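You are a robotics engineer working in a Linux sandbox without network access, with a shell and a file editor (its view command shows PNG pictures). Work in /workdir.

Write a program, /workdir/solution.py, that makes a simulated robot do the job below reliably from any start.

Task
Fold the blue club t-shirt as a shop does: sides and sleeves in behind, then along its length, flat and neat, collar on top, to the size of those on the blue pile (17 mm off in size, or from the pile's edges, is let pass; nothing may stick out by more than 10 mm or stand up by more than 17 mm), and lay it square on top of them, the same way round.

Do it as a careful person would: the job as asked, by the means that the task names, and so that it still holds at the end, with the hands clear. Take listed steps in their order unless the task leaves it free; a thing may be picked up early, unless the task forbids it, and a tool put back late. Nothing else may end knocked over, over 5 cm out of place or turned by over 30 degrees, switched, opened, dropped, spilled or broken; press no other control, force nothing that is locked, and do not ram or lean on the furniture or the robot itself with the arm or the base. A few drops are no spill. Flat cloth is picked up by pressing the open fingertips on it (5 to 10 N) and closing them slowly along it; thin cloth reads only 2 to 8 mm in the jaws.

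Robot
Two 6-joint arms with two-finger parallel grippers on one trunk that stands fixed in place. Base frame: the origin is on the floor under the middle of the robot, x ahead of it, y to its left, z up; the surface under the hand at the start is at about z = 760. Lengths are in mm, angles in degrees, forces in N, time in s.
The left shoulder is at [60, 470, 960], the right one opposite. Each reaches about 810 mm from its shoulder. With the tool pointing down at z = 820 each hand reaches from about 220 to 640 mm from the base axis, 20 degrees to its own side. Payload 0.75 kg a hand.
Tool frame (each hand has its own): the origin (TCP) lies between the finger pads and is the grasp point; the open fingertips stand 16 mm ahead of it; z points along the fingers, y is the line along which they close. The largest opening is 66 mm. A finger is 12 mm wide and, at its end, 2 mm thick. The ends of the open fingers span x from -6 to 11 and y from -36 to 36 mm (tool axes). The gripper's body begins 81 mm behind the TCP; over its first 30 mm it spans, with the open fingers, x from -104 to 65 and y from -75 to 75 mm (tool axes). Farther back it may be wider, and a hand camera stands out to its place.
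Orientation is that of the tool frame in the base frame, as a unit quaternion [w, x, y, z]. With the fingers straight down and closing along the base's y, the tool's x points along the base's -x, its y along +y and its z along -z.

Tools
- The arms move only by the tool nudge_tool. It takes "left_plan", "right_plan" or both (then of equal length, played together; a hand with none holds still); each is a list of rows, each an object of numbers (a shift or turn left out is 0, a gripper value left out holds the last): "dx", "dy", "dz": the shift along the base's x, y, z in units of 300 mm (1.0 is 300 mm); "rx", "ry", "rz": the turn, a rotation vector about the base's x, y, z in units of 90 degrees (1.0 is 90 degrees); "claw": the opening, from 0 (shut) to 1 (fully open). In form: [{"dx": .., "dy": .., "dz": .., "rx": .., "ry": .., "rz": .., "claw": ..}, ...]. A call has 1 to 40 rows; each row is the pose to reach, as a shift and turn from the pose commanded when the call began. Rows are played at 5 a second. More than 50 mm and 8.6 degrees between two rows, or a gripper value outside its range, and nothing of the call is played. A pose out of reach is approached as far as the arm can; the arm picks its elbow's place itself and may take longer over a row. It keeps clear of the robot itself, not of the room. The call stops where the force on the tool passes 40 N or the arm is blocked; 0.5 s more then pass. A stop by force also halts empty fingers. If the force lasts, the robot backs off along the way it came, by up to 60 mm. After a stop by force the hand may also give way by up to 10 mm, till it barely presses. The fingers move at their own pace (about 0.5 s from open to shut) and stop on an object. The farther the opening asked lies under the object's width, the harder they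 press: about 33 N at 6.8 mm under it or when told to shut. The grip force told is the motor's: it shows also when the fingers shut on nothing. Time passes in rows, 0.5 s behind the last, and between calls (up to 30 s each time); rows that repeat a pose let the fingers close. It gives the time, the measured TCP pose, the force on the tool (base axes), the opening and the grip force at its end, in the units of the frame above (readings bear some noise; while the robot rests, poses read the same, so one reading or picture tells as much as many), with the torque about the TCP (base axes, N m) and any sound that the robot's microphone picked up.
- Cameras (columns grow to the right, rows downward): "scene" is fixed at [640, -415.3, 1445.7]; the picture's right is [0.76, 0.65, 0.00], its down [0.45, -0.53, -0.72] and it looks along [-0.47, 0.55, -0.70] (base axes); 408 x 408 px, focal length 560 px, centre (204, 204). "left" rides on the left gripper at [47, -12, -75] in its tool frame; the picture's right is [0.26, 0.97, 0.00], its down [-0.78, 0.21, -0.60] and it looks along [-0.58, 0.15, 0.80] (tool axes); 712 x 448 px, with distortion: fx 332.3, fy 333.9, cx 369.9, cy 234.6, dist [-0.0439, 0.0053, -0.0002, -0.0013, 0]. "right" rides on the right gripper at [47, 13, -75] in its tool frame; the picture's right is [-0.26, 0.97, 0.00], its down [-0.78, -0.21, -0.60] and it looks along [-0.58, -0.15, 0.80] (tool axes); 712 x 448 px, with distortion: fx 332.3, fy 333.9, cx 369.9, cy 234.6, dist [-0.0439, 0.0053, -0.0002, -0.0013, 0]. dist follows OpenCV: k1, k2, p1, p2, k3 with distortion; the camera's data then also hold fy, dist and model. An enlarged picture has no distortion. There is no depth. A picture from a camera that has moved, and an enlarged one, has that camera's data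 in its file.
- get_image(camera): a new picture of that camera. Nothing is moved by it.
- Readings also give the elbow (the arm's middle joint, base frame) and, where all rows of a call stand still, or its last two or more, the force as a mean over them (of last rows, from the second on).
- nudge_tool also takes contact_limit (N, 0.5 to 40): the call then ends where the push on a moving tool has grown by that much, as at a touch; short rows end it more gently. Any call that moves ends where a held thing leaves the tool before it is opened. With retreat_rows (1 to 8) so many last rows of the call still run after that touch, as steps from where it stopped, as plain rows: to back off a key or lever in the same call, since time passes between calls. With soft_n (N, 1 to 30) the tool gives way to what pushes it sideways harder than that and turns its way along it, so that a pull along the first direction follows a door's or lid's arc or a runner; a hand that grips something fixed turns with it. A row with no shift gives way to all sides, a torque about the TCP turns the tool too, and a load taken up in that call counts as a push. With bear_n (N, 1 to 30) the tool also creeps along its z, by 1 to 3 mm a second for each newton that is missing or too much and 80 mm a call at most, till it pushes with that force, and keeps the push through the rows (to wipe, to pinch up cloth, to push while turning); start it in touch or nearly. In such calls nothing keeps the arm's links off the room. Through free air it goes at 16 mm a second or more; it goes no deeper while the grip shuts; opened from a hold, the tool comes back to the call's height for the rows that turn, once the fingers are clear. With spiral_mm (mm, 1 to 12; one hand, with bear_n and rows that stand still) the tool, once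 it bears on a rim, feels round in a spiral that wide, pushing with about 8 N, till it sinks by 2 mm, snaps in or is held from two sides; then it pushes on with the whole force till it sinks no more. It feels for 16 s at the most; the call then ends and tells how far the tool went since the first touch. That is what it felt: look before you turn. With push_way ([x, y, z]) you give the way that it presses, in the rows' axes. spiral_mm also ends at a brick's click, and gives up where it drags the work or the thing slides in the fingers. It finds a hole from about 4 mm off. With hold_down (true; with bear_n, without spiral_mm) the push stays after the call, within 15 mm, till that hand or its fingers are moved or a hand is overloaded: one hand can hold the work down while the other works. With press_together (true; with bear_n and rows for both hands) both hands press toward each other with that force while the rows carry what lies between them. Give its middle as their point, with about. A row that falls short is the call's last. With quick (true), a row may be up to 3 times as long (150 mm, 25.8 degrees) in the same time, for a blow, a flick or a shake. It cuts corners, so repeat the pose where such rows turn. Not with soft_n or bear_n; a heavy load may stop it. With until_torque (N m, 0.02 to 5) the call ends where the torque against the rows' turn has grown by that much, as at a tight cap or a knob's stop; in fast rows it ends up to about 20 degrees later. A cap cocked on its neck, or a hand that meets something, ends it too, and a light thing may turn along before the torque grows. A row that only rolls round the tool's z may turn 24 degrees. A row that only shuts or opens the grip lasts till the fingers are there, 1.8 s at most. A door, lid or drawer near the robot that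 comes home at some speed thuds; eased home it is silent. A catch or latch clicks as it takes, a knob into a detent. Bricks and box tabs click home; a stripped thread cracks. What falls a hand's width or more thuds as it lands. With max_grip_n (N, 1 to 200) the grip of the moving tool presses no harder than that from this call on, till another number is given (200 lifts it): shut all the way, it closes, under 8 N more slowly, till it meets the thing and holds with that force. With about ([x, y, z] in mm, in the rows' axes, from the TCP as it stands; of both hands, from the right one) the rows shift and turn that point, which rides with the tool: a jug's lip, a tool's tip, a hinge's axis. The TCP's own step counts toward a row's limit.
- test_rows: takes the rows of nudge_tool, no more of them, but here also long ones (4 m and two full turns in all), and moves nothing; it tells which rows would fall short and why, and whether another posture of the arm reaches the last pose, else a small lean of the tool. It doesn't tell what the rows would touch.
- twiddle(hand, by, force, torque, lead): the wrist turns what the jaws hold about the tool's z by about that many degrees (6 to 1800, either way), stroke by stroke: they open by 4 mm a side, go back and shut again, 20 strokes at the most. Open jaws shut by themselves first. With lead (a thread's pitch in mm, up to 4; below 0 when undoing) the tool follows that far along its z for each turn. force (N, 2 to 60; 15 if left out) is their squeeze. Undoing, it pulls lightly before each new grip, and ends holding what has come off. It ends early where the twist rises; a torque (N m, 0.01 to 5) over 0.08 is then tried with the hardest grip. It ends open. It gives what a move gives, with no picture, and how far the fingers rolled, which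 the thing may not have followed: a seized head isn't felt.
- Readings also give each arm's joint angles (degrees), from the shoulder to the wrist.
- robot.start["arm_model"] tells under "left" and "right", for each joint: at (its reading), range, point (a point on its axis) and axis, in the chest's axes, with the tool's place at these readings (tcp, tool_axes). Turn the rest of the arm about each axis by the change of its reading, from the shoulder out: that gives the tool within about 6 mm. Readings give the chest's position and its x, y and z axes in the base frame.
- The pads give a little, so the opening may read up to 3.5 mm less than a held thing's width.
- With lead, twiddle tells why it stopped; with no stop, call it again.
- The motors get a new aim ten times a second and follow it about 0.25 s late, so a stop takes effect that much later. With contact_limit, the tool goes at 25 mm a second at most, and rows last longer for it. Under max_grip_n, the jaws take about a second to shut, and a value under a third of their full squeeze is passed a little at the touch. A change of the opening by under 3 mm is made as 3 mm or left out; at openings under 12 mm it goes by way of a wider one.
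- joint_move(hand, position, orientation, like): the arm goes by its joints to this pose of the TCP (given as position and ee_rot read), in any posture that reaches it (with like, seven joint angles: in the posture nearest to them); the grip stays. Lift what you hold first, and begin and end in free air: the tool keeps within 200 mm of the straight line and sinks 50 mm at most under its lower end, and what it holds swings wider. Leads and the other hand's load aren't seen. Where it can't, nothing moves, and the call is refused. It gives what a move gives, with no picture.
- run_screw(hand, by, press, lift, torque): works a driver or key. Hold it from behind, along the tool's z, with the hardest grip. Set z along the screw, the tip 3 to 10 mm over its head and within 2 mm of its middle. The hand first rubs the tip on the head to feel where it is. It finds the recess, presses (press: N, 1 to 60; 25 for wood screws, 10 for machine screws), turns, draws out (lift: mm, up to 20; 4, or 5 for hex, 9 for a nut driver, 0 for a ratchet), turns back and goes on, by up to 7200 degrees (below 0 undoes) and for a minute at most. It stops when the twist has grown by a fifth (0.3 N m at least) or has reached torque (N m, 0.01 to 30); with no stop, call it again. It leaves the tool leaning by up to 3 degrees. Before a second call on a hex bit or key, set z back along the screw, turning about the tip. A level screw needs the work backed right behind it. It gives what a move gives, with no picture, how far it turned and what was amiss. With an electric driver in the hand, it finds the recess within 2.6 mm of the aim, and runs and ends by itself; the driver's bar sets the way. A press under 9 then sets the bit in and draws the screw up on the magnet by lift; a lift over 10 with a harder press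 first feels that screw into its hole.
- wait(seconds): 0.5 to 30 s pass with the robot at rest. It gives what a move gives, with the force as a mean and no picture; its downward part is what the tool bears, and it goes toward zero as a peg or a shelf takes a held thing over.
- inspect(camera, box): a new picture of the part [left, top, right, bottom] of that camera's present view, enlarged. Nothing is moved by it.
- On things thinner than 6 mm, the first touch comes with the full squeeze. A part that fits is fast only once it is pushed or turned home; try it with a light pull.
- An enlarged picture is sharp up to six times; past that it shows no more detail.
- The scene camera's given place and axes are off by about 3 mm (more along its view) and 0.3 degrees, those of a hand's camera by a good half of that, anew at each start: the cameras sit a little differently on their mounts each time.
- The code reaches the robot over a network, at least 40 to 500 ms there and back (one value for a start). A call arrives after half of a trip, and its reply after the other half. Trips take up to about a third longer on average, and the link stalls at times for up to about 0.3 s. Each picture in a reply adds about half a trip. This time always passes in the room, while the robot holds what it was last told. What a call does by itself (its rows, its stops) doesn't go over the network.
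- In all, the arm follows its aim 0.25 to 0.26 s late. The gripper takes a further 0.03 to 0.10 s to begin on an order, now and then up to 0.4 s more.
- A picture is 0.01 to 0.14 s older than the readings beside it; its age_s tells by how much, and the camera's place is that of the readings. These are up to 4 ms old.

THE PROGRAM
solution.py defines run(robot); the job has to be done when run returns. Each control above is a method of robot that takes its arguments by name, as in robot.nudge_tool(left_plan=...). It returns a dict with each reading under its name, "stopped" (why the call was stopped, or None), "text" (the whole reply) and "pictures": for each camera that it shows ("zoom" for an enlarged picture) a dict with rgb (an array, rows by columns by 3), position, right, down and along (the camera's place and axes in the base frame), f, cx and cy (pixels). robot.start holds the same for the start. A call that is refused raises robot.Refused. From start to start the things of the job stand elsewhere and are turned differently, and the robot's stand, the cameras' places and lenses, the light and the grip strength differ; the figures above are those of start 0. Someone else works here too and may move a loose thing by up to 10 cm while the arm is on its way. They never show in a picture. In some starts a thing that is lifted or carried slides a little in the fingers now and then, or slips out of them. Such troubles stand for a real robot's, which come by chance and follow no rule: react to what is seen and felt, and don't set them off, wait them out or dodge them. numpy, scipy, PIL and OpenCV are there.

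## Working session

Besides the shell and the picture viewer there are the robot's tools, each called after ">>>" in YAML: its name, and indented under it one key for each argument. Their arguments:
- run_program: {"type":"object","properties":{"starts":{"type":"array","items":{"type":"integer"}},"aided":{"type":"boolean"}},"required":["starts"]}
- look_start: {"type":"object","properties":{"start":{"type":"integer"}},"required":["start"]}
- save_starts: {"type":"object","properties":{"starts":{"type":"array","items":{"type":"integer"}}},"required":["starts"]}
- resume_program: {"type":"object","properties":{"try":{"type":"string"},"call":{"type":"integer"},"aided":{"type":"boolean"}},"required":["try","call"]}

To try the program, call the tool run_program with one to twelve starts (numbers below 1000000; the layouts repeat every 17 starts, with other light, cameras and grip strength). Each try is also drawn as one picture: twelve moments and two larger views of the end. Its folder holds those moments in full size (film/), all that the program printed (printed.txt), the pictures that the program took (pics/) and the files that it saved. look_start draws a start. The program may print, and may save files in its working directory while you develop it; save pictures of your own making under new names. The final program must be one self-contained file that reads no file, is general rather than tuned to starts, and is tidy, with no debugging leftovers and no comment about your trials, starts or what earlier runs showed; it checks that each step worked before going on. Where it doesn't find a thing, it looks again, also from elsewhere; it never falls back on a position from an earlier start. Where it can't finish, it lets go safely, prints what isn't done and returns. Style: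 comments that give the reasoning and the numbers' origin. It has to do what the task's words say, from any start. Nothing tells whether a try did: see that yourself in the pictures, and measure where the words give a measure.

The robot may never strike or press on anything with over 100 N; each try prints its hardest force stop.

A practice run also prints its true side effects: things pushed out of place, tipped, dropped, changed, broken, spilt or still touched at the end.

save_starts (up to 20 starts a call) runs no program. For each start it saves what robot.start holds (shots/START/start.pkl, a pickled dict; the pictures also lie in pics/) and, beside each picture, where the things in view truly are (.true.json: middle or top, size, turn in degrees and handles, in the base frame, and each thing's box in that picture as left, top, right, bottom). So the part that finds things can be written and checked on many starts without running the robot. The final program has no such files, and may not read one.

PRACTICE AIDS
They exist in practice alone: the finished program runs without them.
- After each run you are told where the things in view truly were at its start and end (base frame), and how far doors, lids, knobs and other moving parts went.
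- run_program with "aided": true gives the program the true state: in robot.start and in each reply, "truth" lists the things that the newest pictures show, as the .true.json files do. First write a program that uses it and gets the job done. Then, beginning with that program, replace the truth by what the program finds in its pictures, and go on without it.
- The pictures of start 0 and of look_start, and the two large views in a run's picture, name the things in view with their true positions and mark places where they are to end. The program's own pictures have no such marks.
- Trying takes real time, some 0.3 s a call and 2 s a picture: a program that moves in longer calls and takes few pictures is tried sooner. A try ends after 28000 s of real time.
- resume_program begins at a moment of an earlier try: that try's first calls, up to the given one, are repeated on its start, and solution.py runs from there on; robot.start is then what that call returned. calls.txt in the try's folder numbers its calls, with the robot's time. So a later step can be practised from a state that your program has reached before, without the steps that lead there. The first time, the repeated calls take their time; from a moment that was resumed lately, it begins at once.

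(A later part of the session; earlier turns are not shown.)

```bash
cd /workdir && cat src/a_head.py src/b_view.py src/c_arm.py
```

```text
import re
from contextlib import suppress

import numpy as np
import cv2
from scipy import ndimage
from scipy.optimize import least_squares
from scipy.spatial.transform import Rotation

HANDS = ("left", "right")
TABLE_Z = 760.0
UP = np.array([0.0, 0.0, 1.0])


def unit(v):
    v = np.asarray(v, float)
    return v / max(np.linalg.norm(v), 1e-9)


def norm(v):
    return float(np.linalg.norm(v))


def rot(vector):
    """Rotation matrix of a rotation vector in radians."""
    return cv2.Rodrigues(np.asarray(vector, float))[0]


def rotvec(matrix):
    return Rotation.from_matrix(matrix).as_rotvec()


def at(xy, height=0.0):
    """The point so far above the table."""
    return np.array([xy[0], xy[1], TABLE_Z + height])


def across(v):
    """A plane vector turned a quarter turn to the left."""
    return np.array([-v[1], v[0]])


def heading(degrees):
    return np.array([np.cos(np.radians(degrees)), np.sin(np.radians(degrees))])


def bearing(v):
    return float(np.degrees(np.arctan2(v[1], v[0])))


def wrap(degrees):
    return (degrees + 180.0) % 360.0 - 180.0


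def disc(radius):
    return cv2.getStructuringElement(cv2.MORPH_ELLIPSE, (2 * radius + 1,) * 2)


def grow(mask, radius):
    return cv2.dilate(mask.astype(np.uint8), disc(radius)) > 0


def shrink(mask, radius):
    return cv2.erode(mask.astype(np.uint8), disc(radius)) > 0


# ---------------------------------------------------------------- pictures

# Top views are drawn on one grid over the table: rows run along x, columns along y.
CELL = 1.5
GRID_ORIGIN = np.array([150.0, -810.0])
GRID_SHAPE = (520, 1000)

# Outlines of the fingers in the left camera, as tangents (right, down); the right
# camera is its mirror image. They are drawn a little wide, as the mounts vary.
OPEN_FINGERS = (
    [(-1.3, -0.27), (-0.30, -0.335), (-0.30, -0.21), (-0.90, 0.78), (-1.3, 0.78)],
    [(0.325, -0.175), (0.262, -0.07), (0.435, 0.78), (1.3, 0.78), (1.3, 0.30), (0.87, 0.13)],
)
SHUT_FINGERS = (
    [(0.01, -0.26), (-0.30, -0.13), (-0.52, -0.16), (-0.67, -0.07), (-0.79, 0.20), (-0.80, 0.38),
     (-1.1, 0.78), (1.0, 0.78), (0.91, 0.35), (0.82, 0.13), (0.46, 0.05)],
)


def to_cells(xy):
    """Table coordinates to (column, row) of the grid."""
    return ((np.asarray(xy, float)[..., :2] - GRID_ORIGIN) / CELL)[..., ::-1]


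def from_cells(cells):
    return np.asarray(cells, float)[..., ::-1] * CELL + GRID_ORIGIN


GRID_XY = from_cells(np.dstack(np.meshgrid(np.arange(GRID_SHAPE[1]),
                                           np.arange(GRID_SHAPE[0])))).astype(np.float32)


def blueness(rgb):
    """How much of a pixel's colour is blue over red, -1 to 1, whatever its brightness."""
    rgb = rgb.astype(np.float32)
    return (rgb[..., 2] - rgb[..., 0]) / (rgb[..., 2] + rgb[..., 0] + 16.0)


class View:
    """One picture with its camera; place and axes are corrected once it has been located."""

    def __init__(self, picture, camera, opening=None):
        self.camera = camera
        self.rgb = np.asarray(picture["rgb"])
        self.told_place = np.array(picture["position"], float)
        axes = np.array([picture["right"], picture["down"], picture["along"]], float).T
        self.told_axes = Rotation.from_matrix(axes).as_matrix()
        self.place, self.axes = self.told_place.copy(), self.told_axes.copy()
        self.focal = np.array([picture["f"], picture.get("fy", picture["f"])], float)
        self.centre = np.array([picture["cx"], picture["cy"]], float)
        self.dist = np.array(picture.get("dist", np.zeros(5)), float)
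        self.located = False
        self.clear = np.ones(self.rgb.shape[:2], np.uint8)
        if opening is not None:
            for outline in OPEN_FINGERS if opening > 60 else SHUT_FINGERS + OPEN_FINGERS * (opening > 12):
                outline = np.array(outline) * (1 if camera == "left" else -1, 1)
                cv2.fillPoly(self.clear, [np.int32(np.round(self.pixels(outline)))], 0)

    def pixels(self, tangents):
        x, y = tangents[..., 0], tangents[..., 1]
        k1, k2, p1, p2, k3 = self.dist.astype(x.dtype)
        r2 = np.minimum(x * x + y * y, 3.0)
        gain = 1 + r2 * (k1 + r2 * (k2 + r2 * k3))
        u = x * gain + 2 * p1 * x * y + p2 * (r2 + 2 * x * x)
        v = y * gain + 2 * p2 * x * y + p1 * (r2 + 2 * y * y)
        return np.stack([u, v], -1) * self.focal.astype(x.dtype) + self.centre.astype(x.dtype)

    def tangents(self, points):
        """Directions of base-frame points in the camera; points behind it land far outside."""
        points = np.asarray(points)
        local = (points - self.place.astype(points.dtype)) @ self.axes.astype(points.dtype)
        return np.where(local[..., 2:] > 5, local[..., :2] / np.maximum(local[..., 2:], 5), 3)

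    def project(self, points):
        return self.pixels(self.tangents(points))

    def rays(self, pixels):
        matrix = np.array([[self.focal[0], 0, self.centre[0]], [0, self.focal[1], self.centre[1]], [0, 0, 1]])
        flat = cv2.undistortPoints(np.asarray(pixels, float).reshape(-1, 1, 2), matrix, self.dist)[:, 0]
        return np.c_[flat, np.ones(len(flat))] @ self.axes.T

    def on_plane(self, pixels, height=0.0):
        rays = self.rays(pixels)
        return (self.place + rays * ((TABLE_Z + height - self.place[2]) / rays[:, 2:]))[:, :2]

    def from_above(self, height=0.0):
        """The picture redrawn on the grid: colours, what is seen, and mm per pixel there."""
        points = np.dstack([GRID_XY, np.full(GRID_SHAPE, TABLE_Z + height, np.float32)])
        uv = np.ascontiguousarray(self.project(points), np.float32)
        colours = cv2.remap(self.rgb, uv, None, cv2.INTER_LINEAR)
        seen = cv2.remap(self.clear * 255, uv, None, cv2.INTER_LINEAR) > 250
        offset = points - self.place.astype(np.float32)
        reach = np.linalg.norm(offset, axis=2)
        depth = np.maximum(offset @ self.axes[:, 2].astype(np.float32), 1)
        coarse = np.sqrt(depth ** 3 / max(self.place[2] - TABLE_Z - height, 1)) / self.focal[0]
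        return colours, seen & (reach < 4 * (self.place[2] - TABLE_Z)), coarse.astype(np.float32)

    def pattern(self):
        """The table cover's pattern from above, free of the lighting, and where it shows."""
        colours, seen, coarse = self.from_above()
        smooth = cv2.GaussianBlur(colours, (0, 0), 1.0)
        blue = shrink(blueness(smooth) > 0.15, 3)
        lit = cv2.blur(smooth.max(2), (9, 9)) > 14
        seen = shrink(seen & lit & ~grow(blue, 7), 1) & (coarse < 4.5)
        weight = seen.astype(np.float32)
        green = np.log(smooth[..., 1].astype(np.float32) + 12)
        mean = cv2.GaussianBlur(green * weight, (0, 0), 6) / (cv2.GaussianBlur(weight, (0, 0), 6) + 1e-6)
        return (green - mean) * weight, seen, coarse


def match_patches(pattern, seen, reference, known, search, half=14, most=110):
    """Pairs of table points that show the same piece of pattern in two top views."""
    size = (2 * half + 1,) * 2
    whole = cv2.blur(seen.astype(np.float32), size) > 0.97
    whole &= cv2.blur(pattern * pattern, size) > 0.08 ** 2
    whole &= cv2.blur(known.astype(np.float32), size) > 0.8
    margin = half + search
    whole[:margin] = whole[-margin - 1:] = whole[:, :margin] = whole[:, -margin - 1:] = False
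    stride = max(6, int(np.sqrt(whole.sum() / most)))
    pairs = []
    for row, col in np.argwhere(whole[::stride, ::stride]) * stride:
        patch = pattern[row - half:row + half + 1, col - half:col + half + 1]
        area = reference[row - margin:row + margin + 1, col - margin:col + margin + 1]
        score = cv2.matchTemplate(area, patch, cv2.TM_CCOEFF_NORMED)
        _, best, _, (u, v) = cv2.minMaxLoc(score)
        if best < 0.55 or not (0 < u < 2 * search and 0 < v < 2 * search):
            continue
        du = (score[v, u + 1] - score[v, u - 1]) / (2 * (2 * best - score[v, u + 1] - score[v, u - 1]) + 1e-9)
        dv = (score[v + 1, u] - score[v - 1, u]) / (2 * (2 * best - score[v + 1, u] - score[v - 1, u]) + 1e-9)
        pairs.append([(col, row), (col + u + du - search, row + v + dv - search)])
    return from_cells(np.array(pairs, float).reshape(-1, 2, 2))


def consistent(pairs, tolerance):
    """The pairs that one mapping between two views of a plane explains."""
    if len(pairs) < 8:
        return pairs[:0]
    _, good = cv2.findHomography(pairs[:, 0], pairs[:, 1], cv2.RANSAC, tolerance)
    good = np.zeros(len(pairs), bool) if good is None else good[:, 0] > 0
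    return pairs[good] if good.sum() >= max(8, 0.3 * len(pairs)) else pairs[:0]


def local_rays(view, xy):
    return (np.c_[xy, np.full(len(xy), TABLE_Z)] - view.place) @ view.axes


def hit_table(place, axes, rays):
    rays = rays @ axes.T
    return place[:2] + rays[:, :2] * ((TABLE_Z - place[2]) / rays[:, 2:])


class TableMap:
    """The pattern of the table cover as a map, on which every later picture is located.

    The arms' readings are degrees off, which is centimetres on the table; the
    pattern gives a camera's place to about a millimetre.
    """

    def __init__(self, views):
        for search, tolerance in ((40, 5.0), (10, 2.5), (4, 1.5)):
            links = self.adjust(views, search, tolerance)
        self.sum = np.zeros(GRID_SHAPE, np.float32)
        self.weight = np.zeros(GRID_SHAPE, np.float32)
        for view, count in zip(views, links):
            view.located = count >= 25
            if view.located:
                self.add(view)

    @staticmethod
    def adjust(views, search, tolerance):
        """Move all cameras till their pictures agree; the told poses are weak anchors."""
        tops = [view.pattern() for view in views]
        ties, links = [], np.zeros(len(views), int)
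        for i in range(len(views)):
            for j in range(i):
                pairs = consistent(match_patches(*tops[i][:2], *tops[j][:2], search, most=50), tolerance)
                if len(pairs):
                    ties.append((i, j, local_rays(views[i], pairs[:, 0]), local_rays(views[j], pairs[:, 1])))
                    links[[i, j]] += len(pairs)
        # Errors of the told poses as the robot's description gives them (mm, radians).
        slack = np.array([[3] * 3 + [0.005] * 3 if v.camera == "scene" else [7] * 3 + [0.07] * 3 for v in views])

        now = np.array([np.r_[v.place - v.told_place, rotvec(v.axes @ v.told_axes.T)] for v in views])

        def poses(x):
            moves = now + x.reshape(-1, 6) * slack
            return [(v.told_place + d[:3], rot(d[3:]) @ v.told_axes) for v, d in zip(views, moves)]

        def misfit(x):
            cameras = poses(x)
            gaps = [(hit_table(*cameras[i], a) - hit_table(*cameras[j], b)).ravel() for i, j, a, b in ties]
            return np.concatenate([gap / np.sqrt(1 + np.abs(gap)) for gap in gaps] + [x + (now / slack).ravel()])

        for view, pose in zip(views, poses(least_squares(misfit, np.zeros(now.size), max_nfev=15).x)):
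            view.place, view.axes = pose
        return links

    def add(self, view, only_new=False):
        pattern, seen, coarse = view.pattern()
        weight = seen / np.maximum(coarse, 1.0) ** 4
        if only_new:
            weight[self.weight > 0] *= 0.05
        self.sum += pattern * weight
        self.weight += weight

    def locate(self, view, search=30):
        """Correct a view's pose by the map; it keeps its predicted pose if too little pattern shows."""
        reference = self.sum / (self.weight + 1e-9)
        place, axes = view.place, view.axes
        slack = np.array([6.0] * 3 + [0.03] * 3)
        for reach, tolerance in ((search, 4.0), (5, 1.5)):
            pattern, seen, _ = view.pattern()
            pairs = consistent(match_patches(pattern, seen, reference, self.weight > 0, reach), tolerance)
            if len(pairs) < 12:
                view.place, view.axes = place, axes
                return False
            rays = local_rays(view, pairs[:, 0])

            def misfit(x):
                d = x * slack
                return np.r_[(hit_table(place + d[:3], rot(d[3:]) @ axes, rays) - pairs[:, 1]).ravel(), x]

            fit = least_squares(misfit, np.zeros(6))
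            view.place, view.axes = place + (fit.x * slack)[:3], rot((fit.x * slack)[3:]) @ axes
        view.located = True
        return True


def top_view(views, height=0.0):
    """One picture from above, each spot taken from the views that show it best."""
    total = np.zeros(GRID_SHAPE + (3,), np.float32)
    weights = np.zeros(GRID_SHAPE, np.float32)
    for view in views:
        colours, seen, coarse = view.from_above(height)
        inward = np.minimum(cv2.distanceTransform(seen.astype(np.uint8), cv2.DIST_L2, 3) / 15, 1)
        weight = inward ** 2 / np.maximum(coarse, 0.7) ** 6
        total += colours * weight[..., None]
        weights += weight
    return (total / (weights[..., None] + 1e-12)).astype(np.uint8), weights > 0


# ---------------------------------------------------------------- arms

TIP = np.array([2.5, 0.0, 16.0])   # middle of the fingertips in the tool frame
JAWS = 66.0
# From the fingertips, in tool axes: the gripper's cross-shaped body; with it the open fingers and the wrist.
BODY = np.array([(x, side * y, z) for x, y in ((-106, 40), (-25, 75), (25, 75), (63, 40))
                 for side in (1, -1) for z in (-97.0, -135.0)])
HAND = np.vstack([BODY, [(x, y, 0) for x in (-9, 9) for y in (-36, 36)],
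                  [(*heading(angle) * 52, -250) for angle in range(0, 360, 45)]])
WAYS = np.array([unit(np.r_[heading(angle), slope]) for angle in range(0, 360, 10) for slope in (-1, -0.4, 0, 0.4, 1)])
APART = 14.0      # the least gap between the hands; each may be some millimetres from where it is thought to be
MOST_TURN = 138.0   # of a hand from the way that its arm points; the wrist ends at 175, and leaning uses up some
# Friction holds the three big joints still while their aim is within this much of them.
PLAY = np.radians([0.27, 0.62, 0.55])
UPPER_ARM_KINK = 11.3   # the line shoulder-elbow leans this much more than the shoulder joint reads


def tool_axes(facing, lean=0.0):
    """Fingers level on the table; the tool leans by `lean` degrees, its tips toward `facing`.

    The hand camera looks toward `facing` too, and the fingers close across it.
    """
    angles = np.stack(np.broadcast_arrays(facing, np.negative(lean)), -1)
    return Rotation.from_euler("ZY", angles, degrees=True).as_matrix() * (-1, 1, -1)


def tipped(axes, way, degrees):
    """Tool axes leaned so much, with the tips toward `way`."""
    turns = np.multiply.outer(np.radians(degrees), np.r_[-across(heading(way)), 0])
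    return Rotation.from_rotvec(turns).as_matrix() @ axes


def gaps(left_tip, left_axes, right_tip, right_axes):
    """The gap between the hands for each pair from two stacks of tool axes, by the plane that parts them best."""
    left, right = (WAYS @ (tip[:, None] + axes @ HAND.T) for tip, axes in ((left_tip, left_axes), (right_tip, right_axes)))
    return (right.min(2) - left.max(2)[:, None]).max(2)
< truncated lines 344-454 >
... self.tcp
        scale = np.array([2.0] * 3 + [0.012] * 3)   # how well a picture tells it (mm, radians)
        rows = self.jacobian(self.tcp, self.axes) / scale[:, None]
        self.sightings.append((self.tcp, self.moves, rows.T @ rows, rows.T @ (np.r_[shift, rotvec(turn)] / scale)))

    def error(self, tcp, axes):
        """Shift and turn from reading to truth, as joint offsets fitted to near and recent sightings."""
        if not self.sightings:
            return np.zeros(6)
        places, moves, normals, sides = map(np.array, zip(*self.sightings[-40:]))
        weights = (0.5 + np.linalg.norm(places - tcp, axis=1) / 100 + 0.3 * np.minimum(self.moves - moves, 3)) ** -2
        offsets = np.linalg.solve(np.eye(6) / 0.04 ** 2 + np.tensordot(weights, normals, 1), weights @ sides)
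        return self.jacobian(tcp, axes) @ offsets

    def truth_of(self, tcp, axes, opening=None):
        error = self.error(tcp, axes)
        axes = rot(error[3:]) @ axes
        return Pose(tcp + error[:3] + axes @ TIP, axes, opening)

    def reading_for(self, pose):
        """The reading at which the tool truly has this pose."""
        tcp = pose.tip - pose.axes @ TIP
        error = self.error(tcp, pose.axes)
        error = self.error(tcp - error[:3], rot(-error[3:]) @ pose.axes)
        return tcp - error[:3], rot(-error[3:]) @ pose.axes

    def spare(self, tip, axes):
        """Degrees (or mm of clearance) left to the nearest limit, for a stack of tool axes."""
        error = self.error(tip - axes[0] @ TIP, axes[0])
        pointing = axes[:, :, 2] @ rot(-error[3:]).T
        wrist = tip - error[:3] - axes @ TIP - pointing * self.hand - self.shoulder
        span, radius = np.linalg.norm(wrist, axis=1), np.linalg.norm(wrist[:, :2], axis=1)
        cosine = (self.upper ** 2 - self.fore ** 2 + span ** 2) / (2 * span * self.upper)
        upper = np.arctan2(radius, wrist[:, 2]) - np.arccos(np.minimum(cosine, 1))
        elbow = self.upper * np.c_[wrist[:, :2] * (np.sin(upper) / radius)[:, None], np.cos(upper)]
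        forearm = (wrist - elbow) / self.fore
        pitch = np.c_[-wrist[:, 1], wrist[:, 0], 0 * radius] / radius[:, None]
        ahead, aside, under = (np.sum(pointing * axis, 1) for axis in (forearm, pitch, np.cross(pitch, forearm)))
        bend, roll = np.degrees([np.arctan2(np.hypot(aside, under), ahead), np.arctan2(np.abs(aside), under)])
        hinge, fingers = np.cross(forearm, pointing), axes[:, :, 1] @ rot(-error[3:]).T
        twist = np.degrees(np.arctan2(np.sum(fingers * np.cross(hinge, pointing), 1), np.sum(fingers * hinge, 1)))
        body = tip + np.swapaxes(axes @ BODY.T, 1, 2)
        if self.pile is not None:
            over = np.abs(self.pile.local(body)) < (PILE_LENGTH / 2 + 25, PILE_WIDTH / 2 + 25)
            body[..., 2] -= PILE_TOP * over.all(2)
        clearance = body[..., 2].min(1) - TABLE_Z
        # The arms stand on a bench: a wrist must stay ahead of x = 203 or over z = 980, as test_rows tells.
        bench = np.maximum(*(wrist + self.shoulder - (203, 0, 980)).T[::2])
        # Kept in hand: 14 mm of stretch, 1.5 degrees at the shoulder, 6 at the wrist and 8 mm under the
        # gripper's body. Near the straight wrist, or bent upward from it, the forearm would roll over.
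        return np.min([(self.upper + self.fore - 14 - span) / 5, self.most_bend - 9 - bend, 169 - np.abs(twist), clearance - 8,
                       self.most_shoulder - 1.5 - np.degrees(upper) + UPPER_ARM_KINK, bend - 20, 95 - roll, bench / 3], 0)

    def leaned(self, pose):
        """The pose, leaned in the arm's plane no more than the arm needs to reach it, and what is then spare."""
        axes = tipped(pose.axes, bearing(pose.tip - self.shoulder), sorted(range(-60, 110), key=abs))
        spare = self.spare(pose.tip, axes)
        best = np.argmax(np.minimum(spare, 0))
        return Pose(pose.tip, axes[best], pose.opening), spare[best]

    def within_reach(self, pose):
        """The pose with the lean that it needs; if no lean will do, it is drawn in toward the shoulder."""
        inward = np.r_[unit((self.shoulder - pose.tip)[:2]), 0.0]
        for short in range(0, 300, 3):
            near, spare = self.leaned(pose.shifted(inward * short, pose.opening))
            if spare >= 0:
                break
        return near

    def upright(self, tip, opening=None, turn=0.0):
        """Fingers down at `tip`, turned so much from the way that the arm points."""
        return Pose(tip, tool_axes(bearing(tip - self.shoulder) + turn), opening)

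    def gaze(self, point, turn, lean, distance):
        """The pose from which the left camera sees `point` between the open fingers; it leans more if it must."""
        sight = np.array([44.5, -12, -91]) + distance * np.array([-0.44, 0.08, 0.894])   # from the fingertips
        for axes in tool_axes(bearing(point - self.shoulder) + turn, np.arange(lean, 70, 3.0)):
            if self.spare(point - axes @ sight, axes[None])[0] >= 0:
                break
        return Pose(point - axes @ sight, axes, JAWS)

    def halfway(self, first, second):
        """The pose between two others. The wrist can't roll round by the back, so it takes the long way."""
        middle = first.toward(second, 0.5)
        turns = [wrap(pose.facing() - bearing(pose.tip - self.shoulder)) for pose in (first, second)]
        return self.upright(middle.tip, middle.opening, np.mean(turns)) if np.ptp(turns) > 130 else middle

    def stances(self, tip, ridge, turns):
        """The best ways to stand at `tip` with both fingertips level, for a ridge of cloth that runs along
        `ridge`, the hand's turn being between the two `turns`: their faults, and their tool axes."""
        straight = bearing(tip - self.shoulder)
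        turn, lean = np.mgrid[0:360:5, -52:53:4].reshape(2, -1)
        turn = wrap(turn + ridge - straight)
        axes = tool_axes(straight + turn, lean)
        fault = (wrap(2 * (straight + turn - ridge)) / 2) ** 2 + 0.1 * lean ** 2 + 0.005 * turn ** 2
        fault[(self.spare(tip, axes) < 0.5) | (turn < turns[0]) | (turn > turns[1])] = np.inf
        best = np.argsort(fault)[:150]
        return fault[best], axes[best]


class Trouble(Exception):
    """A step has not worked; what lies on the table has to be looked at afresh."""


class Rig:
    """Both arms and their cameras."""

    def __init__(self, robot):
        self.robot = robot
        self.arms = {hand: Arm(hand, robot.start) for hand in HANDS}
        self.map = None
        self.clock = 0.0

    def pose(self, hand):
        """Where the hand truly is."""
        arm = self.arms[hand]
        return arm.truth_of(arm.tcp, arm.axes, arm.opening)

    def send(self, rows, **options):
        """One call of the arms' tool; the rows are aims, for each hand."""
        arguments = {}
        for hand in rows[0]:
            start = self.arms[hand].aim
            arguments[hand + "_plan"] = plan = []
            for pose in (row[hand] for row in rows):
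                values = np.r_[(pose.tip - start.tip) / 300, rotvec(pose.axes @ start.axes.T) / (np.pi / 2)]
                plan.append(dict(zip(("dx", "dy", "dz", "rx", "ry", "rz"), map(float, values))))
                if pose.opening is not None:
                    plan[-1]["claw"] = float(np.clip(pose.opening / JAWS, 0, 1))
        return self.call(self.robot.nudge_tool, **arguments, **options)

    def call(self, tool, **arguments):
        try:
            reply = tool(**arguments)
        except self.robot.Refused as refusal:
            raise Trouble("a move was refused: %s" % refusal)
        self.clock = reply["clock"]
        for arm in self.arms.values():
            arm.read(reply)
        return reply

    def swing(self, hand, pose):
        """Go by the joints, into the usual posture: the way out for a wrist that has wound up against an end."""
        arm = self.arms[hand]
        x, y, z, w = map(float, Rotation.from_matrix(pose.axes).as_quat())
        straight = bearing(pose.tip - arm.shoulder)
        self.call(self.robot.joint_move, hand=hand, position=(pose.tip - pose.axes @ TIP).tolist(), orientation=[w, x, y, z],
                  like=[-straight, 15, 0, 70, 0, 95, wrap(pose.facing() - straight)])
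        arm.aim, arm.unsure = arm.likely_aim(False), True

    def play(self, plans, fine=False, **options):
        """Play rows of true poses, as many for each hand. Fine moves go on from the last one's error."""
        arms = {hand: self.arms[hand] for hand in plans}
        wanted = [{hand: Pose(*arms[hand].reading_for(pose), pose.opening) for hand, pose in zip(plans, poses)}
                  for poses in zip(*plans.values())]
        while wanted:
            offsets = {hand: arm.rest if fine else arm.offset for hand, arm in arms.items()}
            aims = [arm.aims_for([row[hand] for row in wanted], offsets[hand]) for hand, arm in arms.items()]
            rows, served, last = [], [], {hand: arm.aim for hand, arm in arms.items()}
            for index, poses in enumerate(zip(*aims)):   # no step may pass 50 mm or 8.6 degrees
                row = dict(zip(arms, poses))
                parts = max(last[hand].steps_to(row[hand], 49.5, 8.5) for hand in arms)
                rows += [{hand: last[hand].toward(row[hand], (i + 1) / parts) for hand in arms} for i in range(parts)]
                served += [index] * (parts - 1) + [index + 1]
                last = row
            reply = self.send(rows[:40], **options)
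            # A row that falls short is the call's last; that hand's aim is then as far as it has got.
            short = dict(re.findall(r"(left|right) hand out of reach[^:]*: row (\d+)", reply["text"]))
            end = min([len(rows), 40] + [int(row) for row in short.values()]) - 1
            done = max(served[end], served[end - 1] * (end > 0) + bool(short))
            for hand, arm in arms.items():
                aim = Pose(rows[end][hand].tip, rows[end][hand].axes)
                if reply["stopped"] or hand in short or norm(aim.tip - arm.tcp - offsets[hand][:3]) > 40:
                    aim = arm.likely_aim(reply["stopped"])
                # Only a free arm tells its usual error, and the first moves tell most.
                free = arm.opening > 20 and not fine and done == len(wanted)
                trust = 1.0 if arm.unsure and not (short or reply["stopped"]) else max(0.25, 1 / (1.3 + arm.moves)) * free
                arm.arrived(aim, offsets[hand], trust)
                arm.unsure = hand in short or arm.unsure and bool(short)
            if reply["stopped"]:
                raise Trouble("a move was stopped: %s" % reply["stopped"])
            goal, wanted = wanted[done - 1], wanted[done:]
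            if done and any(norm(goal[hand].tip - arm.tcp) > 45 for hand, arm in arms.items()):
                raise Trouble("an arm has fallen short")

    def reachable(self, poses, linked):
        """The poses as the arms can take them. Linked hands hold one cloth: where one falls short, both give way."""
        for _ in range(3):
            near = {hand: self.arms[hand].within_reach(pose) for hand, pose in poses.items()}
            short = max((near[hand].tip - poses[hand].tip for hand in poses), key=norm)
            if not linked or norm(short) < 1:
                break
            poses = {hand: pose.shifted(short, pose.opening) for hand, pose in poses.items()}
        if len(near) == 2:   # where the hands come close, the left one leans out of the way
            left, right = near["left"], near["right"]
            axes = tipped(left.axes, bearing(right.tip - left.tip), np.arange(0, 60, 2.0))
            room = np.minimum(gaps(left.tip, axes, right.tip, right.axes[None])[:, 0], APART)
            room[1:] += 5 * np.minimum(self.arms["left"].spare(left.tip, axes)[1:], 0)
            near["left"] = Pose(left.tip, axes[np.argmax(room)], left.opening)
            if room.max() < APART - 6: print('DBG close', room.max(), left.tip, right.tip)
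        return near

    def stances(self, grips):
        """Level poses for one hand or both, clear of each other; `grips` holds what Arm.stances takes."""
        faults, axes = zip(*(self.arms[hand].stances(*grip) for hand, grip in grips.items()))
        tips, fault = [grip[0] for grip in grips.values()], faults[0]
        if len(grips) == 2:
            fault = np.where(gaps(tips[0], axes[0], tips[1], axes[1]) < APART, np.inf, np.add.outer(*faults))
        if np.isinf(fault.min()):
            return None
        best = np.unravel_index(np.argmin(fault), fault.shape)
        return {hand: Pose(tip, stack[i]) for hand, tip, stack, i in zip(grips, tips, axes, best)}

    def go(self, *waypoints, step=42.0, turn=7.5, stay=0, linked=False, fine=False):
        """Lead the hands through waypoints (each a pose for every hand), leaning them as reach demands."""
        last, rows = {hand: self.pose(hand) for hand in waypoints[0]}, []
        for poses in waypoints:
            poses = self.reachable(poses, linked)
            middle = {hand: self.arms[hand].halfway(last[hand], poses[hand]) for hand in poses}
            count = max(middle[hand].steps_to(poses[hand], step / 2, turn / 2) for hand in poses)
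            for share in np.linspace(0, 2, count + 1)[1:]:
                ends = (last, middle, share) if share < 1 else (middle, poses, share - 1)
                rows.append(self.reachable({h: ends[0][h].toward(ends[1][h], ends[2]) for h in poses}, linked))
            last = poses
        self.play({hand: [row[hand] for row in rows + rows[-1:] * stay] for hand in last}, fine)

    def settle(self, tips, tolerance=2.0, tries=2):
        """Friction leaves the fingertips some millimetres off: move on by what is missing."""
        for _ in range(tries):
            plans = {}
            for hand, tip in tips.items():
                now = self.pose(hand)
                if norm(tip - now.tip) > tolerance:
                    plans[hand] = [self.arms[hand].carried(now, (tip - now.tip) * share) for share in (0.6, 1.0)]
            if not plans:
                break
            self.play(plans, fine=True)

    def grip(self, openings, **options):
        """Move the fingers alone."""
        self.send([{hand: self.arms[hand].aim.shifted(0, opening) for hand, opening in openings.items()}], **options)

    def view(self, hand, picture):
        """A hand camera's picture, with its pose as far as the arm's errors are known."""
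        arm = self.arms[hand]
        view = View(picture, hand, arm.opening)
        error = arm.error(arm.tcp, arm.axes)
        turn = rot(error[3:])
        view.place = arm.tcp + error[:3] + turn @ (view.told_place - arm.tcp)
        view.axes = turn @ view.told_axes
        return view

    def look(self, hand):
        view = self.view(hand, self.robot.get_image(camera=hand)["pictures"][hand])
        if self.map is not None and self.map.locate(view):
            self.arms[hand].note(view)
        return view
```

```bash
cd /workdir && sed -n 36,150p src/c_arm.py
```

```text
    left, right = (WAYS @ (tip[:, None] + axes @ HAND.T) for tip, axes in ((left_tip, left_axes), (right_tip, right_axes)))
    return (right.min(2) - left.max(2)[:, None]).max(2)


class Pose:
    """Where the fingertips truly are to be, with the tool's axes and the opening in mm."""

    def __init__(self, tip, axes, opening=None):
        self.tip, self.axes, self.opening = np.array(tip, float), axes, opening

    def shifted(self, by, opening=None):
        return Pose(self.tip + by, self.axes, opening)

    def facing(self):
        """The way that a ridge of cloth between the jaws runs, in degrees."""
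        return bearing(-across(self.axes[:2, 1]))

    def steps_to(self, other, step, turn):
        angle = np.degrees(norm(rotvec(other.axes @ self.axes.T)))
        return int(np.ceil(max(1, norm(other.tip - self.tip) / step, angle / turn)))

    def toward(self, other, share):
        turn = rot(rotvec(other.axes @ self.axes.T) * share)
        opening = other.opening
        if opening is not None and self.opening is not None:
            opening = self.opening + (opening - self.opening) * share
        return Pose(self.tip + (other.tip - self.tip) * share, turn @ self.axes, opening)


class Arm:
    """One arm's geometry, and the gap between its readings and the truth."""

    def __init__(self, name, start):
        self.name = name
        model = start["arm_model"][name]
        points = np.array(model["point"]) + start["chest position"]
        self.shoulder = points[1]
        self.upper, self.fore = norm(points[3] - points[1]), norm(points[5] - points[3])
        self.hand = norm(np.array(model["tcp"]) + start["chest position"] - points[5])
        self.most_shoulder, self.most_bend = model["range"][1][1], model["range"][5][1]
        self.sightings = []
        self.moves = 0
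        self.unsure = False                    # of the aim, after a move that has fallen short
        self.pile = None                       # the frame of the one thing that stands in the way
        self.read(start)
        self.aim = Pose(self.tcp, self.axes)   # the robot's aim, as a reading
        self.strain = np.zeros(3)              # where in its play each big joint rests
        self.offset = np.zeros(6)              # the usual gap from reading to aim, play apart
        self.rest = np.zeros(6)                # that gap after the last move

    def read(self, reply):
        w, x, y, z = reply[self.name + "_ee_rot"]
        self.tcp = np.array(reply[self.name + "_position"], float)
        self.axes = Rotation.from_quat([x, y, z, w]).as_matrix()
        self.opening = reply[self.name + "_grip_width"]
        self.joints = reply[self.name + "_joint angles"]

    def jacobian(self, tcp, axes):
        """How the tool moves and turns with each of the six joints, elbow up."""
        wrist = tcp - axes[:, 2] * self.hand
        out = unit(wrist - self.shoulder)
        span = min(norm(wrist - self.shoulder), self.upper + self.fore - 0.1)
        pitch = unit([-out[1], out[0], 0.0])
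        along = (self.upper ** 2 - self.fore ** 2 + span ** 2) / (2 * span)
        elbow = self.shoulder + out * along + np.cross(out, pitch) * np.sqrt(self.upper ** 2 - along ** 2)
        forearm = unit(wrist - elbow)
        bend = np.cross(forearm, axes[:, 2])
        bend = unit(bend * np.sign(bend @ pitch + 0.3 * norm(bend)) + 0.05 * pitch)
        points = np.array([self.shoulder, self.shoulder, elbow, wrist, wrist, wrist])
        directions = np.array([UP, pitch, pitch, forearm, bend, axes[:, 2]])
        return np.vstack([np.cross(directions, tcp - points).T, directions.T])

    def aims_for(self, readings, offset):
        """Aims that bring the tool to these readings: each joint is led on by its play."""
        aims, last = [], self.tcp - self.axes[:, 2] * self.hand
        for pose in readings:
            jacobian = self.jacobian(pose.tip, pose.axes)[:, :3]
            wrist = pose.tip - pose.axes[:, 2] * self.hand
            levers = jacobian[:3] + np.cross(jacobian[3:].T, wrist - pose.tip).T
            turns = np.linalg.solve(levers.T @ levers + 10.0 ** 2 * np.eye(3), levers.T @ (wrist - last))
            moving = np.abs(turns) * np.linalg.norm(levers, axis=0) > 0.7
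            self.strain = np.where(moving, PLAY * np.sign(turns), self.strain)
            lead = jacobian @ self.strain + offset
            aims.append(Pose(pose.tip + lead[:3], rot(lead[3:]) @ pose.axes, pose.opening))
            last = wrist
        return aims

    def likely_aim(self, stopped):
        """The robot's aim after a move that has ended early; a stop puts it back at the tool."""
        lead = (self.jacobian(self.tcp, self.axes)[:, :3] @ self.strain + self.offset) * (not stopped)
        return Pose(self.tcp + lead[:3], rot(lead[3:]) @ self.axes)

    def arrived(self, aim, offset, trust):
        """Learn from where a move has ended."""
        self.moves += 1
        self.aim = aim
        jacobian = self.jacobian(self.tcp, self.axes)
        gap = np.r_[aim.tip - self.tcp, rotvec(aim.axes @ self.axes.T)]
        self.offset = self.offset + trust * (gap - jacobian[:, :3] @ self.strain - self.offset)
        self.strain = np.clip(np.linalg.lstsq(jacobian, gap - offset, rcond=None)[0][:3], -PLAY, PLAY)
        self.rest = gap - jacobian[:, :3] @ self.strain

    def carried(self, pose, shift):
        """The pose shifted a little by the big joints alone, so that the wrist's play stays out of it."""
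        jacobian = self.jacobian(self.tcp, self.axes)[:, :3]
        levers = jacobian[:3] + np.cross(jacobian[3:].T, self.axes @ TIP).T
        turns = np.linalg.solve(levers.T @ levers + 30.0 ** 2 * np.eye(3), levers.T @ shift)
        return Pose(pose.tip + levers @ turns, rot(jacobian[3:] @ turns) @ pose.axes)

    def note(self, view):
        """Learn from a located picture how far the tool is from its reading."""
        turn = view.axes @ view.told_axes.T
        shift = view.place + turn @ (self.tcp - view.told_place) - self.tcp
        scale = np.array([2.0] * 3 + [0.012] * 3)   # how well a picture tells it (mm, radians)
        rows = self.jacobian(self.tcp, self.axes) / scale[:, None]
```

```bash
cd /workdir && cat src/d_sight.py
```

```text
# ---------------------------------------------------------------- what lies on the table

BLUE = 0.15   # the shirts' blueness is over 0.3 even in shade; that of the cover and the print is under 0.05

# Shapes are in mm: (toward the collar, to the left of that). The pile's were measured on its top shirt.
PILE_TOP = 42.0
PILE_LENGTH, PILE_WIDTH = 222.0, 180.0
SIDES = (0, 90, 180, 270)   # the ways to the collar, the left, the fold and the right


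def mirrored(half):
    """A whole outline from its left half."""
    half = np.array(half, float)
    return np.vstack([half, half[::-1] * (1, -1)])


PILE_OUTLINE = mirrored([(-110, 70), (-102, 83), (-75, 87), (80, 90), (90, 84), (99, 61), (108, 50), (98, 20)])
PILE_PRINT = mirrored([(-80, 12), (-55, 12), (2, 36)])


def cells_in(polygon):
    mask = np.zeros(GRID_SHAPE, np.uint8)
    cv2.fillPoly(mask, [np.int32(np.round(to_cells(polygon) * 8))], 1, shift=3)
    return mask > 0


def sample(image, xy):
    """Values of a top view at table points."""
    cells = to_cells(xy)
    return ndimage.map_coordinates(image.astype(np.float32), [cells[..., 1], cells[..., 0]], order=1, mode="nearest")


def depth_in(mask):
    """Distance from the mask's rim in mm, positive inside."""
    inside, outside = (np.minimum(cv2.distanceTransform(m.astype(np.uint8), cv2.DIST_L2, 5), 999) for m in (mask, ~mask))
    return np.where(mask, inside - 0.5, 0.5 - outside) * CELL


def largest_part(mask):
    count, labels, stats, _ = cv2.connectedComponentsWithStats(mask.astype(np.uint8))
    return labels == 1 + np.argmax(stats[1:, cv2.CC_STAT_AREA]) if count > 1 else mask


def along_rim(polygon, spacing=6.0):
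    """Evenly spaced points on a polygon."""
    pieces = zip(polygon, np.roll(polygon, -1, 0))
    return np.vstack([np.linspace(a, b, max(1, int(norm(b - a) / spacing)), endpoint=False) for a, b in pieces])


class Frame:
    """A place on the table with a heading in degrees."""

    def __init__(self, origin, angle):
        self.origin, self.angle = np.array(origin, float), float(angle)
        self.axes = np.array([heading(angle), across(heading(angle))])

    def __call__(self, points):
        return self.origin + np.asarray(points, float) @ self.axes

    def local(self, xy):
        return (np.asarray(xy, float)[..., :2] - self.origin) @ self.axes.T


def search_shape(evidence, polygons, rim):
    """The frame in which a shape (an outline, then its holes) covers most of the evidence (-1 to 1) and
    least of it lies just outside the points of its `rim`; with the share that agrees."""
    coarse = 4
    small = cv2.resize(evidence.astype(np.float32), None, fx=1 / coarse, fy=1 / coarse, interpolation=cv2.INTER_AREA)
    size, middle = CELL * coarse, (polygons[0].min(0) + polygons[0].max(0)) / 2
    half = int(np.linalg.norm(polygons[0] - middle, axis=1).max() / size) + 6
    best = (-np.inf, None)
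    for angle in range(0, 360, 4):
        turned = Frame((half, half), angle)
        body, band = np.zeros((2, 2 * half + 1, 2 * half + 1), np.uint8)
        cv2.fillPoly(body, [np.int32(np.round(turned((p - middle) / size)[:, ::-1] * 8)) for p in polygons], 1, shift=3)
        band[tuple(np.int32(np.round(turned((rim - middle) / size))).T)] = 1
        weights = np.float32(np.where(grow(band, 3), 2.0 * body - 1, 0.3 * body))
        scores = cv2.filter2D(small, -1, weights / np.abs(weights).sum(), borderType=cv2.BORDER_CONSTANT)
        _, score, _, cell = cv2.minMaxLoc(scores)
        if score > best[0]:
            place = Frame(from_cells((np.array(cell) + 0.5) * coarse - 0.5), angle)
            best = (score, Frame(place(-middle), angle))
    return best


def snap(frame, points, mask, seen, scale=3.0):
    """Move a frame till its points lie on the mask's rim; points far from the rim count little."""
    depth, known = depth_in(mask), shrink(seen, 3)

    def moved(x):
        return Frame(frame.origin + x[:2] * 10, frame.angle + x[2] * 3)

    points = points[sample(known, frame(points)) > 0.5]
    if len(points) < 10:
        return frame
    return moved(least_squares(lambda x: sample(depth, moved(x)(points)), np.zeros(3), loss="cauchy",
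                               f_scale=scale, diff_step=None, x_scale=1.0, jac="3-point").x)


def follow(frame, outline, views, height, shifts, turns=(0,)):
    """The frame moved by one of these shifts and turns to where the views show the outline, and the misfit in mm."""
    blue, seen = blue_in(views, height)
    depth, known = depth_in(ndimage.binary_fill_holes(shrink(grow(blue, 3), 3))), shrink(seen, 3)
    found = []
    for turn in turns:
        points = Frame((0, 0), frame.angle + turn)(outline) + frame(shifts)[:, None]
        off = np.where(sample(known, points) > 0.5, np.minimum(np.abs(sample(depth, points)), 8), 4).mean(1)
        off += 0.005 * np.linalg.norm(shifts, axis=1)
        found.append((off.min(), Frame(frame(shifts[np.argmin(off)]), frame.angle + turn)))
    return min(found, key=lambda fit: fit[0])[::-1]


def table_edge(views):
    """The x at which the red cover begins; the table's edge runs along y."""
    colours, seen = top_view(views)
    colours = colours.astype(np.float32) + 5
    red = (colours[..., 0] > 2 * colours[..., 1]) & (colours[..., 0] > 1.6 * colours[..., 2])
    middle = np.abs(GRID_XY[0, :, 1] - 150) < 350
    share = red[:, middle].sum(1) / np.maximum(seen[:, middle].sum(1), 50)
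    covered = np.flatnonzero(ndimage.minimum_filter1d(share, 15, origin=-7) > 0.04)
    if not len(covered):
        raise Trouble("the table's edge is not in view")
    return float(GRID_XY[covered[0], 0, 0])


def blue_in(views, height):
    """Where the views show blue at this height, and where they show anything."""
    colours, seen = top_view(views, height)
    return (blueness(cv2.GaussianBlur(colours, (0, 0), 0.8)) > BLUE) & seen, seen


def find_pile(views):
    """The frame of the pile's top shirt, by its outline and its print; None if it is not in view."""
    blue, seen = blue_in(views, PILE_TOP - 5)
    score, frame = search_shape(2.0 * blue - seen, [PILE_OUTLINE, PILE_PRINT], np.vstack([along_rim(PILE_OUTLINE), along_rim(PILE_PRINT)]))
    print('DBG pile score', round(score, 2))
    if score < 0.6:   # the pile scores 0.62 to 0.85, other blue shapes less
        return None
    solid = ndimage.binary_fill_holes(shrink(grow(blue, 5), 5))
    return snap(frame, along_rim(PILE_OUTLINE), solid, seen)


class Sight:
    """The loose shirt from above: its outline, and its print."""

    def __init__(self, views, pile, height=6.0):
        self.views, self.height = views, height
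        votes = np.zeros(GRID_SHAPE, np.float32)
        self.seen = np.zeros(GRID_SHAPE, bool)
        for view in views:
            colours, seen, coarse = view.from_above(height)
            if pile is not None:
                seen &= ~self.behind(pile, view, height)
            tint = blueness(cv2.GaussianBlur(colours, (0, 0), 0.8))
            # A raised fold hides the cover from one side only, so red that is seen outweighs blue.
            # Grey may be cover, but also print, deep shade or an arm.
            light = colours.max(2)
            blue = tint > BLUE * np.clip(light / 70, 0.35, 1)   # in deep shade all colours fade
            vote = np.where(blue, 1.0, np.where(tint < -0.25, -4.0, -0.9 * (light > 60)))
            votes += seen * vote / np.maximum(coarse, 0.7) ** 3
            self.seen |= seen
        self.blue = grow(shrink(votes > 0, 1), 1)
        # The print is white: gaps of its size within the blue are cloth too.
        self.cloth = ndimage.binary_fill_holes(largest_part(shrink(grow(self.blue, 4), 4)))
        self.area = self.cloth.sum() * CELL ** 2
        self.points = GRID_XY[self.cloth].astype(float)
        self.depth = depth_in(self.cloth)

    @staticmethod
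    def behind(pile, view, height):
        """The cells that the pile hides from a camera; its lower shirt may stand out by 15 mm."""
        corners = pile(mirrored([(-PILE_LENGTH / 2 - 12, PILE_WIDTH / 2 + 15), (PILE_LENGTH / 2 + 15, PILE_WIDTH / 2 + 15)]))
        above = view.place[2] - TABLE_Z
        shadow = view.place[:2] + (corners - view.place[:2]) * (above - height) / (above - PILE_TOP)
        return cells_in(cv2.convexHull(np.float32(np.vstack([corners, shadow])))[:, 0])

    def tip(self, way, inset=15.0):
        """The spot just inside the cloth's farthest end in this direction, and the way that end points."""
        inner = self.points[sample(self.depth, self.points) > 4]
        end = inner[np.argmax(inner @ way)]
        near = self.points[np.linalg.norm(self.points - end, axis=1) < 40]
        out = unit(end - near.mean(0))
        return end - out * (inset - 5), out

    def corner(self, near, out, radius):
        """The cloth's corner that points toward `out`, within `radius` of `near`; None if there is none."""
        inner = self.points[sample(self.depth, self.points) > 3]
        inner = inner[np.linalg.norm(inner - near, axis=1) < radius + 8]
        corner = inner[np.argmax(inner @ out)] + out * 4 if len(inner) else None
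        return corner if len(inner) and norm(corner - near) < radius else None

    def ends(self):
        """The two tips that lie farthest apart, the left one first."""
        hull = cv2.convexHull(np.float32(self.points))[:, 0].astype(float)
        gaps = hull[:, None] - hull
        way = unit(gaps[np.unravel_index(np.argmax(np.linalg.norm(gaps, axis=2)), gaps.shape[:2])])
        way = way * np.sign(way[1] or 1)
        return self.tip(way), self.tip(-way)

    def reach(self, point, way, most=70.0):
        """How far the cloth goes on from a point in this direction; negative if it ends before the point."""
        steps = np.arange(-most, most, 0.5)
        inside = sample(self.depth, point + np.outer(steps, way)) > 0
        return float(steps[np.flatnonzero(inside)[-1]]) if inside.any() else -most

    def agrees(self, view, pile, spot):
        """Whether a closer picture still shows the cloth round this spot where it was."""
        close = Sight([view], pile)
        zone = close.seen & self.seen & (np.linalg.norm(GRID_XY - spot[:2].astype(np.float32), axis=2) < 90)
        wrong = zone & ((close.blue & (self.depth < -14)) | (~close.blue & shrink(self.blue, 8)))
        return wrong.sum() < 0.12 * zone.sum() + 30


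# The shirt as it lies flat, from the middle of its hem; measured on pictures of it.
SHIRT = mirrored([(0, 157), (242, 159), (236, 200), (315, 248), (372, 165), (408, 72), (424, 53), (412, 35)])
SHIRT_PRINT = mirrored([(200, 55), (228, 55), (322, 45)])
SHIRT_LENGTH, SHIRT_SIDE = 424.0, 157.0
SLEEVE_TIP = SHIRT[3]


def cut(polygon, point, away):
    """What is left of a polygon when all beyond `point`, in the direction `away`, is taken off."""
    beyond = (polygon - point) @ np.asarray(away, float)
    kept = []
    for a, b, over_a, over_b in zip(polygon, np.roll(polygon, -1, 0), beyond, np.roll(beyond, -1)):
        if over_a <= 0:
            kept.append(a)
        if over_a * over_b < 0:
            kept.append(a + (b - a) * over_a / (over_a - over_b))
    return np.array(kept)


def between(left, right):
    """The shirt between two lines along it."""
    return cut(cut(SHIRT, (0, left), (0, 1)), (0, right), (0, -1))


class Lie:
    """Where a flat part of the shirt lies. Only its true edges are fitted, unless it is `whole`."""

    def __init__(self, sight, part, whole=False):
        rim = along_rim(part)
        rim = rim[[whole or cv2.pointPolygonTest(np.float32(SHIRT), tuple(point), True) < 1.5 for point in rim]]
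        _, frame = search_shape(2.0 * sight.cloth - sight.seen, [part], rim)
        self.frame = frame = snap(frame, rim, sight.cloth, sight.seen)
        self.misfit = float(np.minimum(np.abs(sample(sight.depth, frame(rim))), 15).mean())
        # Only the front bears a print.
        self.front = (cells_in(frame(SHIRT_PRINT)) & sight.cloth & ~sight.blue).sum() * CELL ** 2 > 200


def flat_side(sight):
    """The lie of a sleeve with its shoulder and the collar, and its side (1 or -1); None if none lies flat."""
    part = np.vstack([SHIRT[1:11], [(380, -60), (330, 10), (260, 110)]])
    lie, side = min(((Lie(sight, part * (1, side)), side) for side in (1, -1)), key=lambda known: known[0].misfit)
    print('DBG side', round(lie.misfit, 1), side, lie.front, round(lie.frame.angle))
    return (lie, side) if lie.misfit < 3.8 else None   # mm; true fits are off by 1 to 3.5, false ones by 4 and more


class Stacked:
    """The shirt on the pile, in the pile's frame: what is left of the room above the pile when each view has
    cut away all that isn't blue in it. The first view is from straight above."""

    STEP = 2.0
    HEIGHTS = np.arange(PILE_TOP + 10, PILE_TOP + 71, STEP)

    def __init__(self, views, pile):
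        grid = np.dstack(np.mgrid[-180:181:self.STEP, -160:161:self.STEP])
        points = np.float32([np.dstack([pile(grid), np.full(grid.shape[:2], TABLE_Z + height)]) for height in self.HEIGHTS])
        solid = np.ones(points.shape[:3], bool)
        for view in views:
            colours = cv2.GaussianBlur(view.rgb, (0, 0), 0.7)
            body = largest_part(grow(shrink(blueness(colours) > BLUE * np.clip(colours.max(2) / 70, 0.35, 1), 1), 1))
            free = np.uint8(view.clear & ~ndimage.binary_fill_holes(shrink(grow(body, 5), 5)))
            if view is not views[0] and body.any():   # from the side, the print may lie on the skyline
                cv2.fillConvexPoly(free, cv2.convexHull(cv2.findNonZero(np.uint8(body))), 0)
            pixels = np.ascontiguousarray(view.project(points).reshape(-1, grid.shape[1], 2), np.float32)
            solid &= cv2.remap(free, pixels, None, cv2.INTER_NEAREST).reshape(solid.shape) == 0
        foot = largest_part(grow(shrink(solid[0], 2), 2))
        core = grow(shrink(foot, 9), 9)   # without what is narrower than 36 mm
        if core.sum() * self.STEP ** 2 < 0.6 * PILE_LENGTH * PILE_WIDTH:
            raise Trouble("the shirt does not cover the pile")
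        self.points = grid[foot]
        # How far it reaches toward the collar, the left, the fold and the right; and how much of that is a mere tag.
        self.reach = np.array([(self.points @ heading(way)).max() for way in SIDES])
        self.tags = self.reach - [(grid[core] @ heading(way)).max() for way in SIDES]
        self.height = float(np.sort(solid.cumprod(0).sum(0)[foot])[-20] - 1) * self.STEP + 10
        colours, _ = top_view(views[:1], PILE_TOP + 30)
        red, green, blue = (sample(colours[..., i], pile(self.points)) + 8 for i in range(3))
        inner = shrink(foot, 8)[foot]
        cork = inner & (red > 1.6 * blue) & (green > 0.6 * red)
        self.cork = np.median(self.points[cork], 0) if cork.sum() * self.STEP ** 2 > 150 else None
        feathers = self.points[inner & (red > 0.7 * blue) & ~cork]
        if self.cork is not None:
            feathers = feathers[(np.linalg.norm(feathers - self.cork, axis=1) < 100) & (feathers[:, 0] > self.cork[0])]
        # The way that the printed shuttlecock points is the way to the collar.
        self.askew = bearing(feathers.mean(0) - self.cork) if self.cork is not None and len(feathers) * self.STEP ** 2 > 1200 else None

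    def farthest(self, way):
        """Where along this side the shirt reaches out most."""
        out = self.points @ heading(way)
        return float((self.points[out > out.max() - 5] @ across(heading(way))).mean())
```

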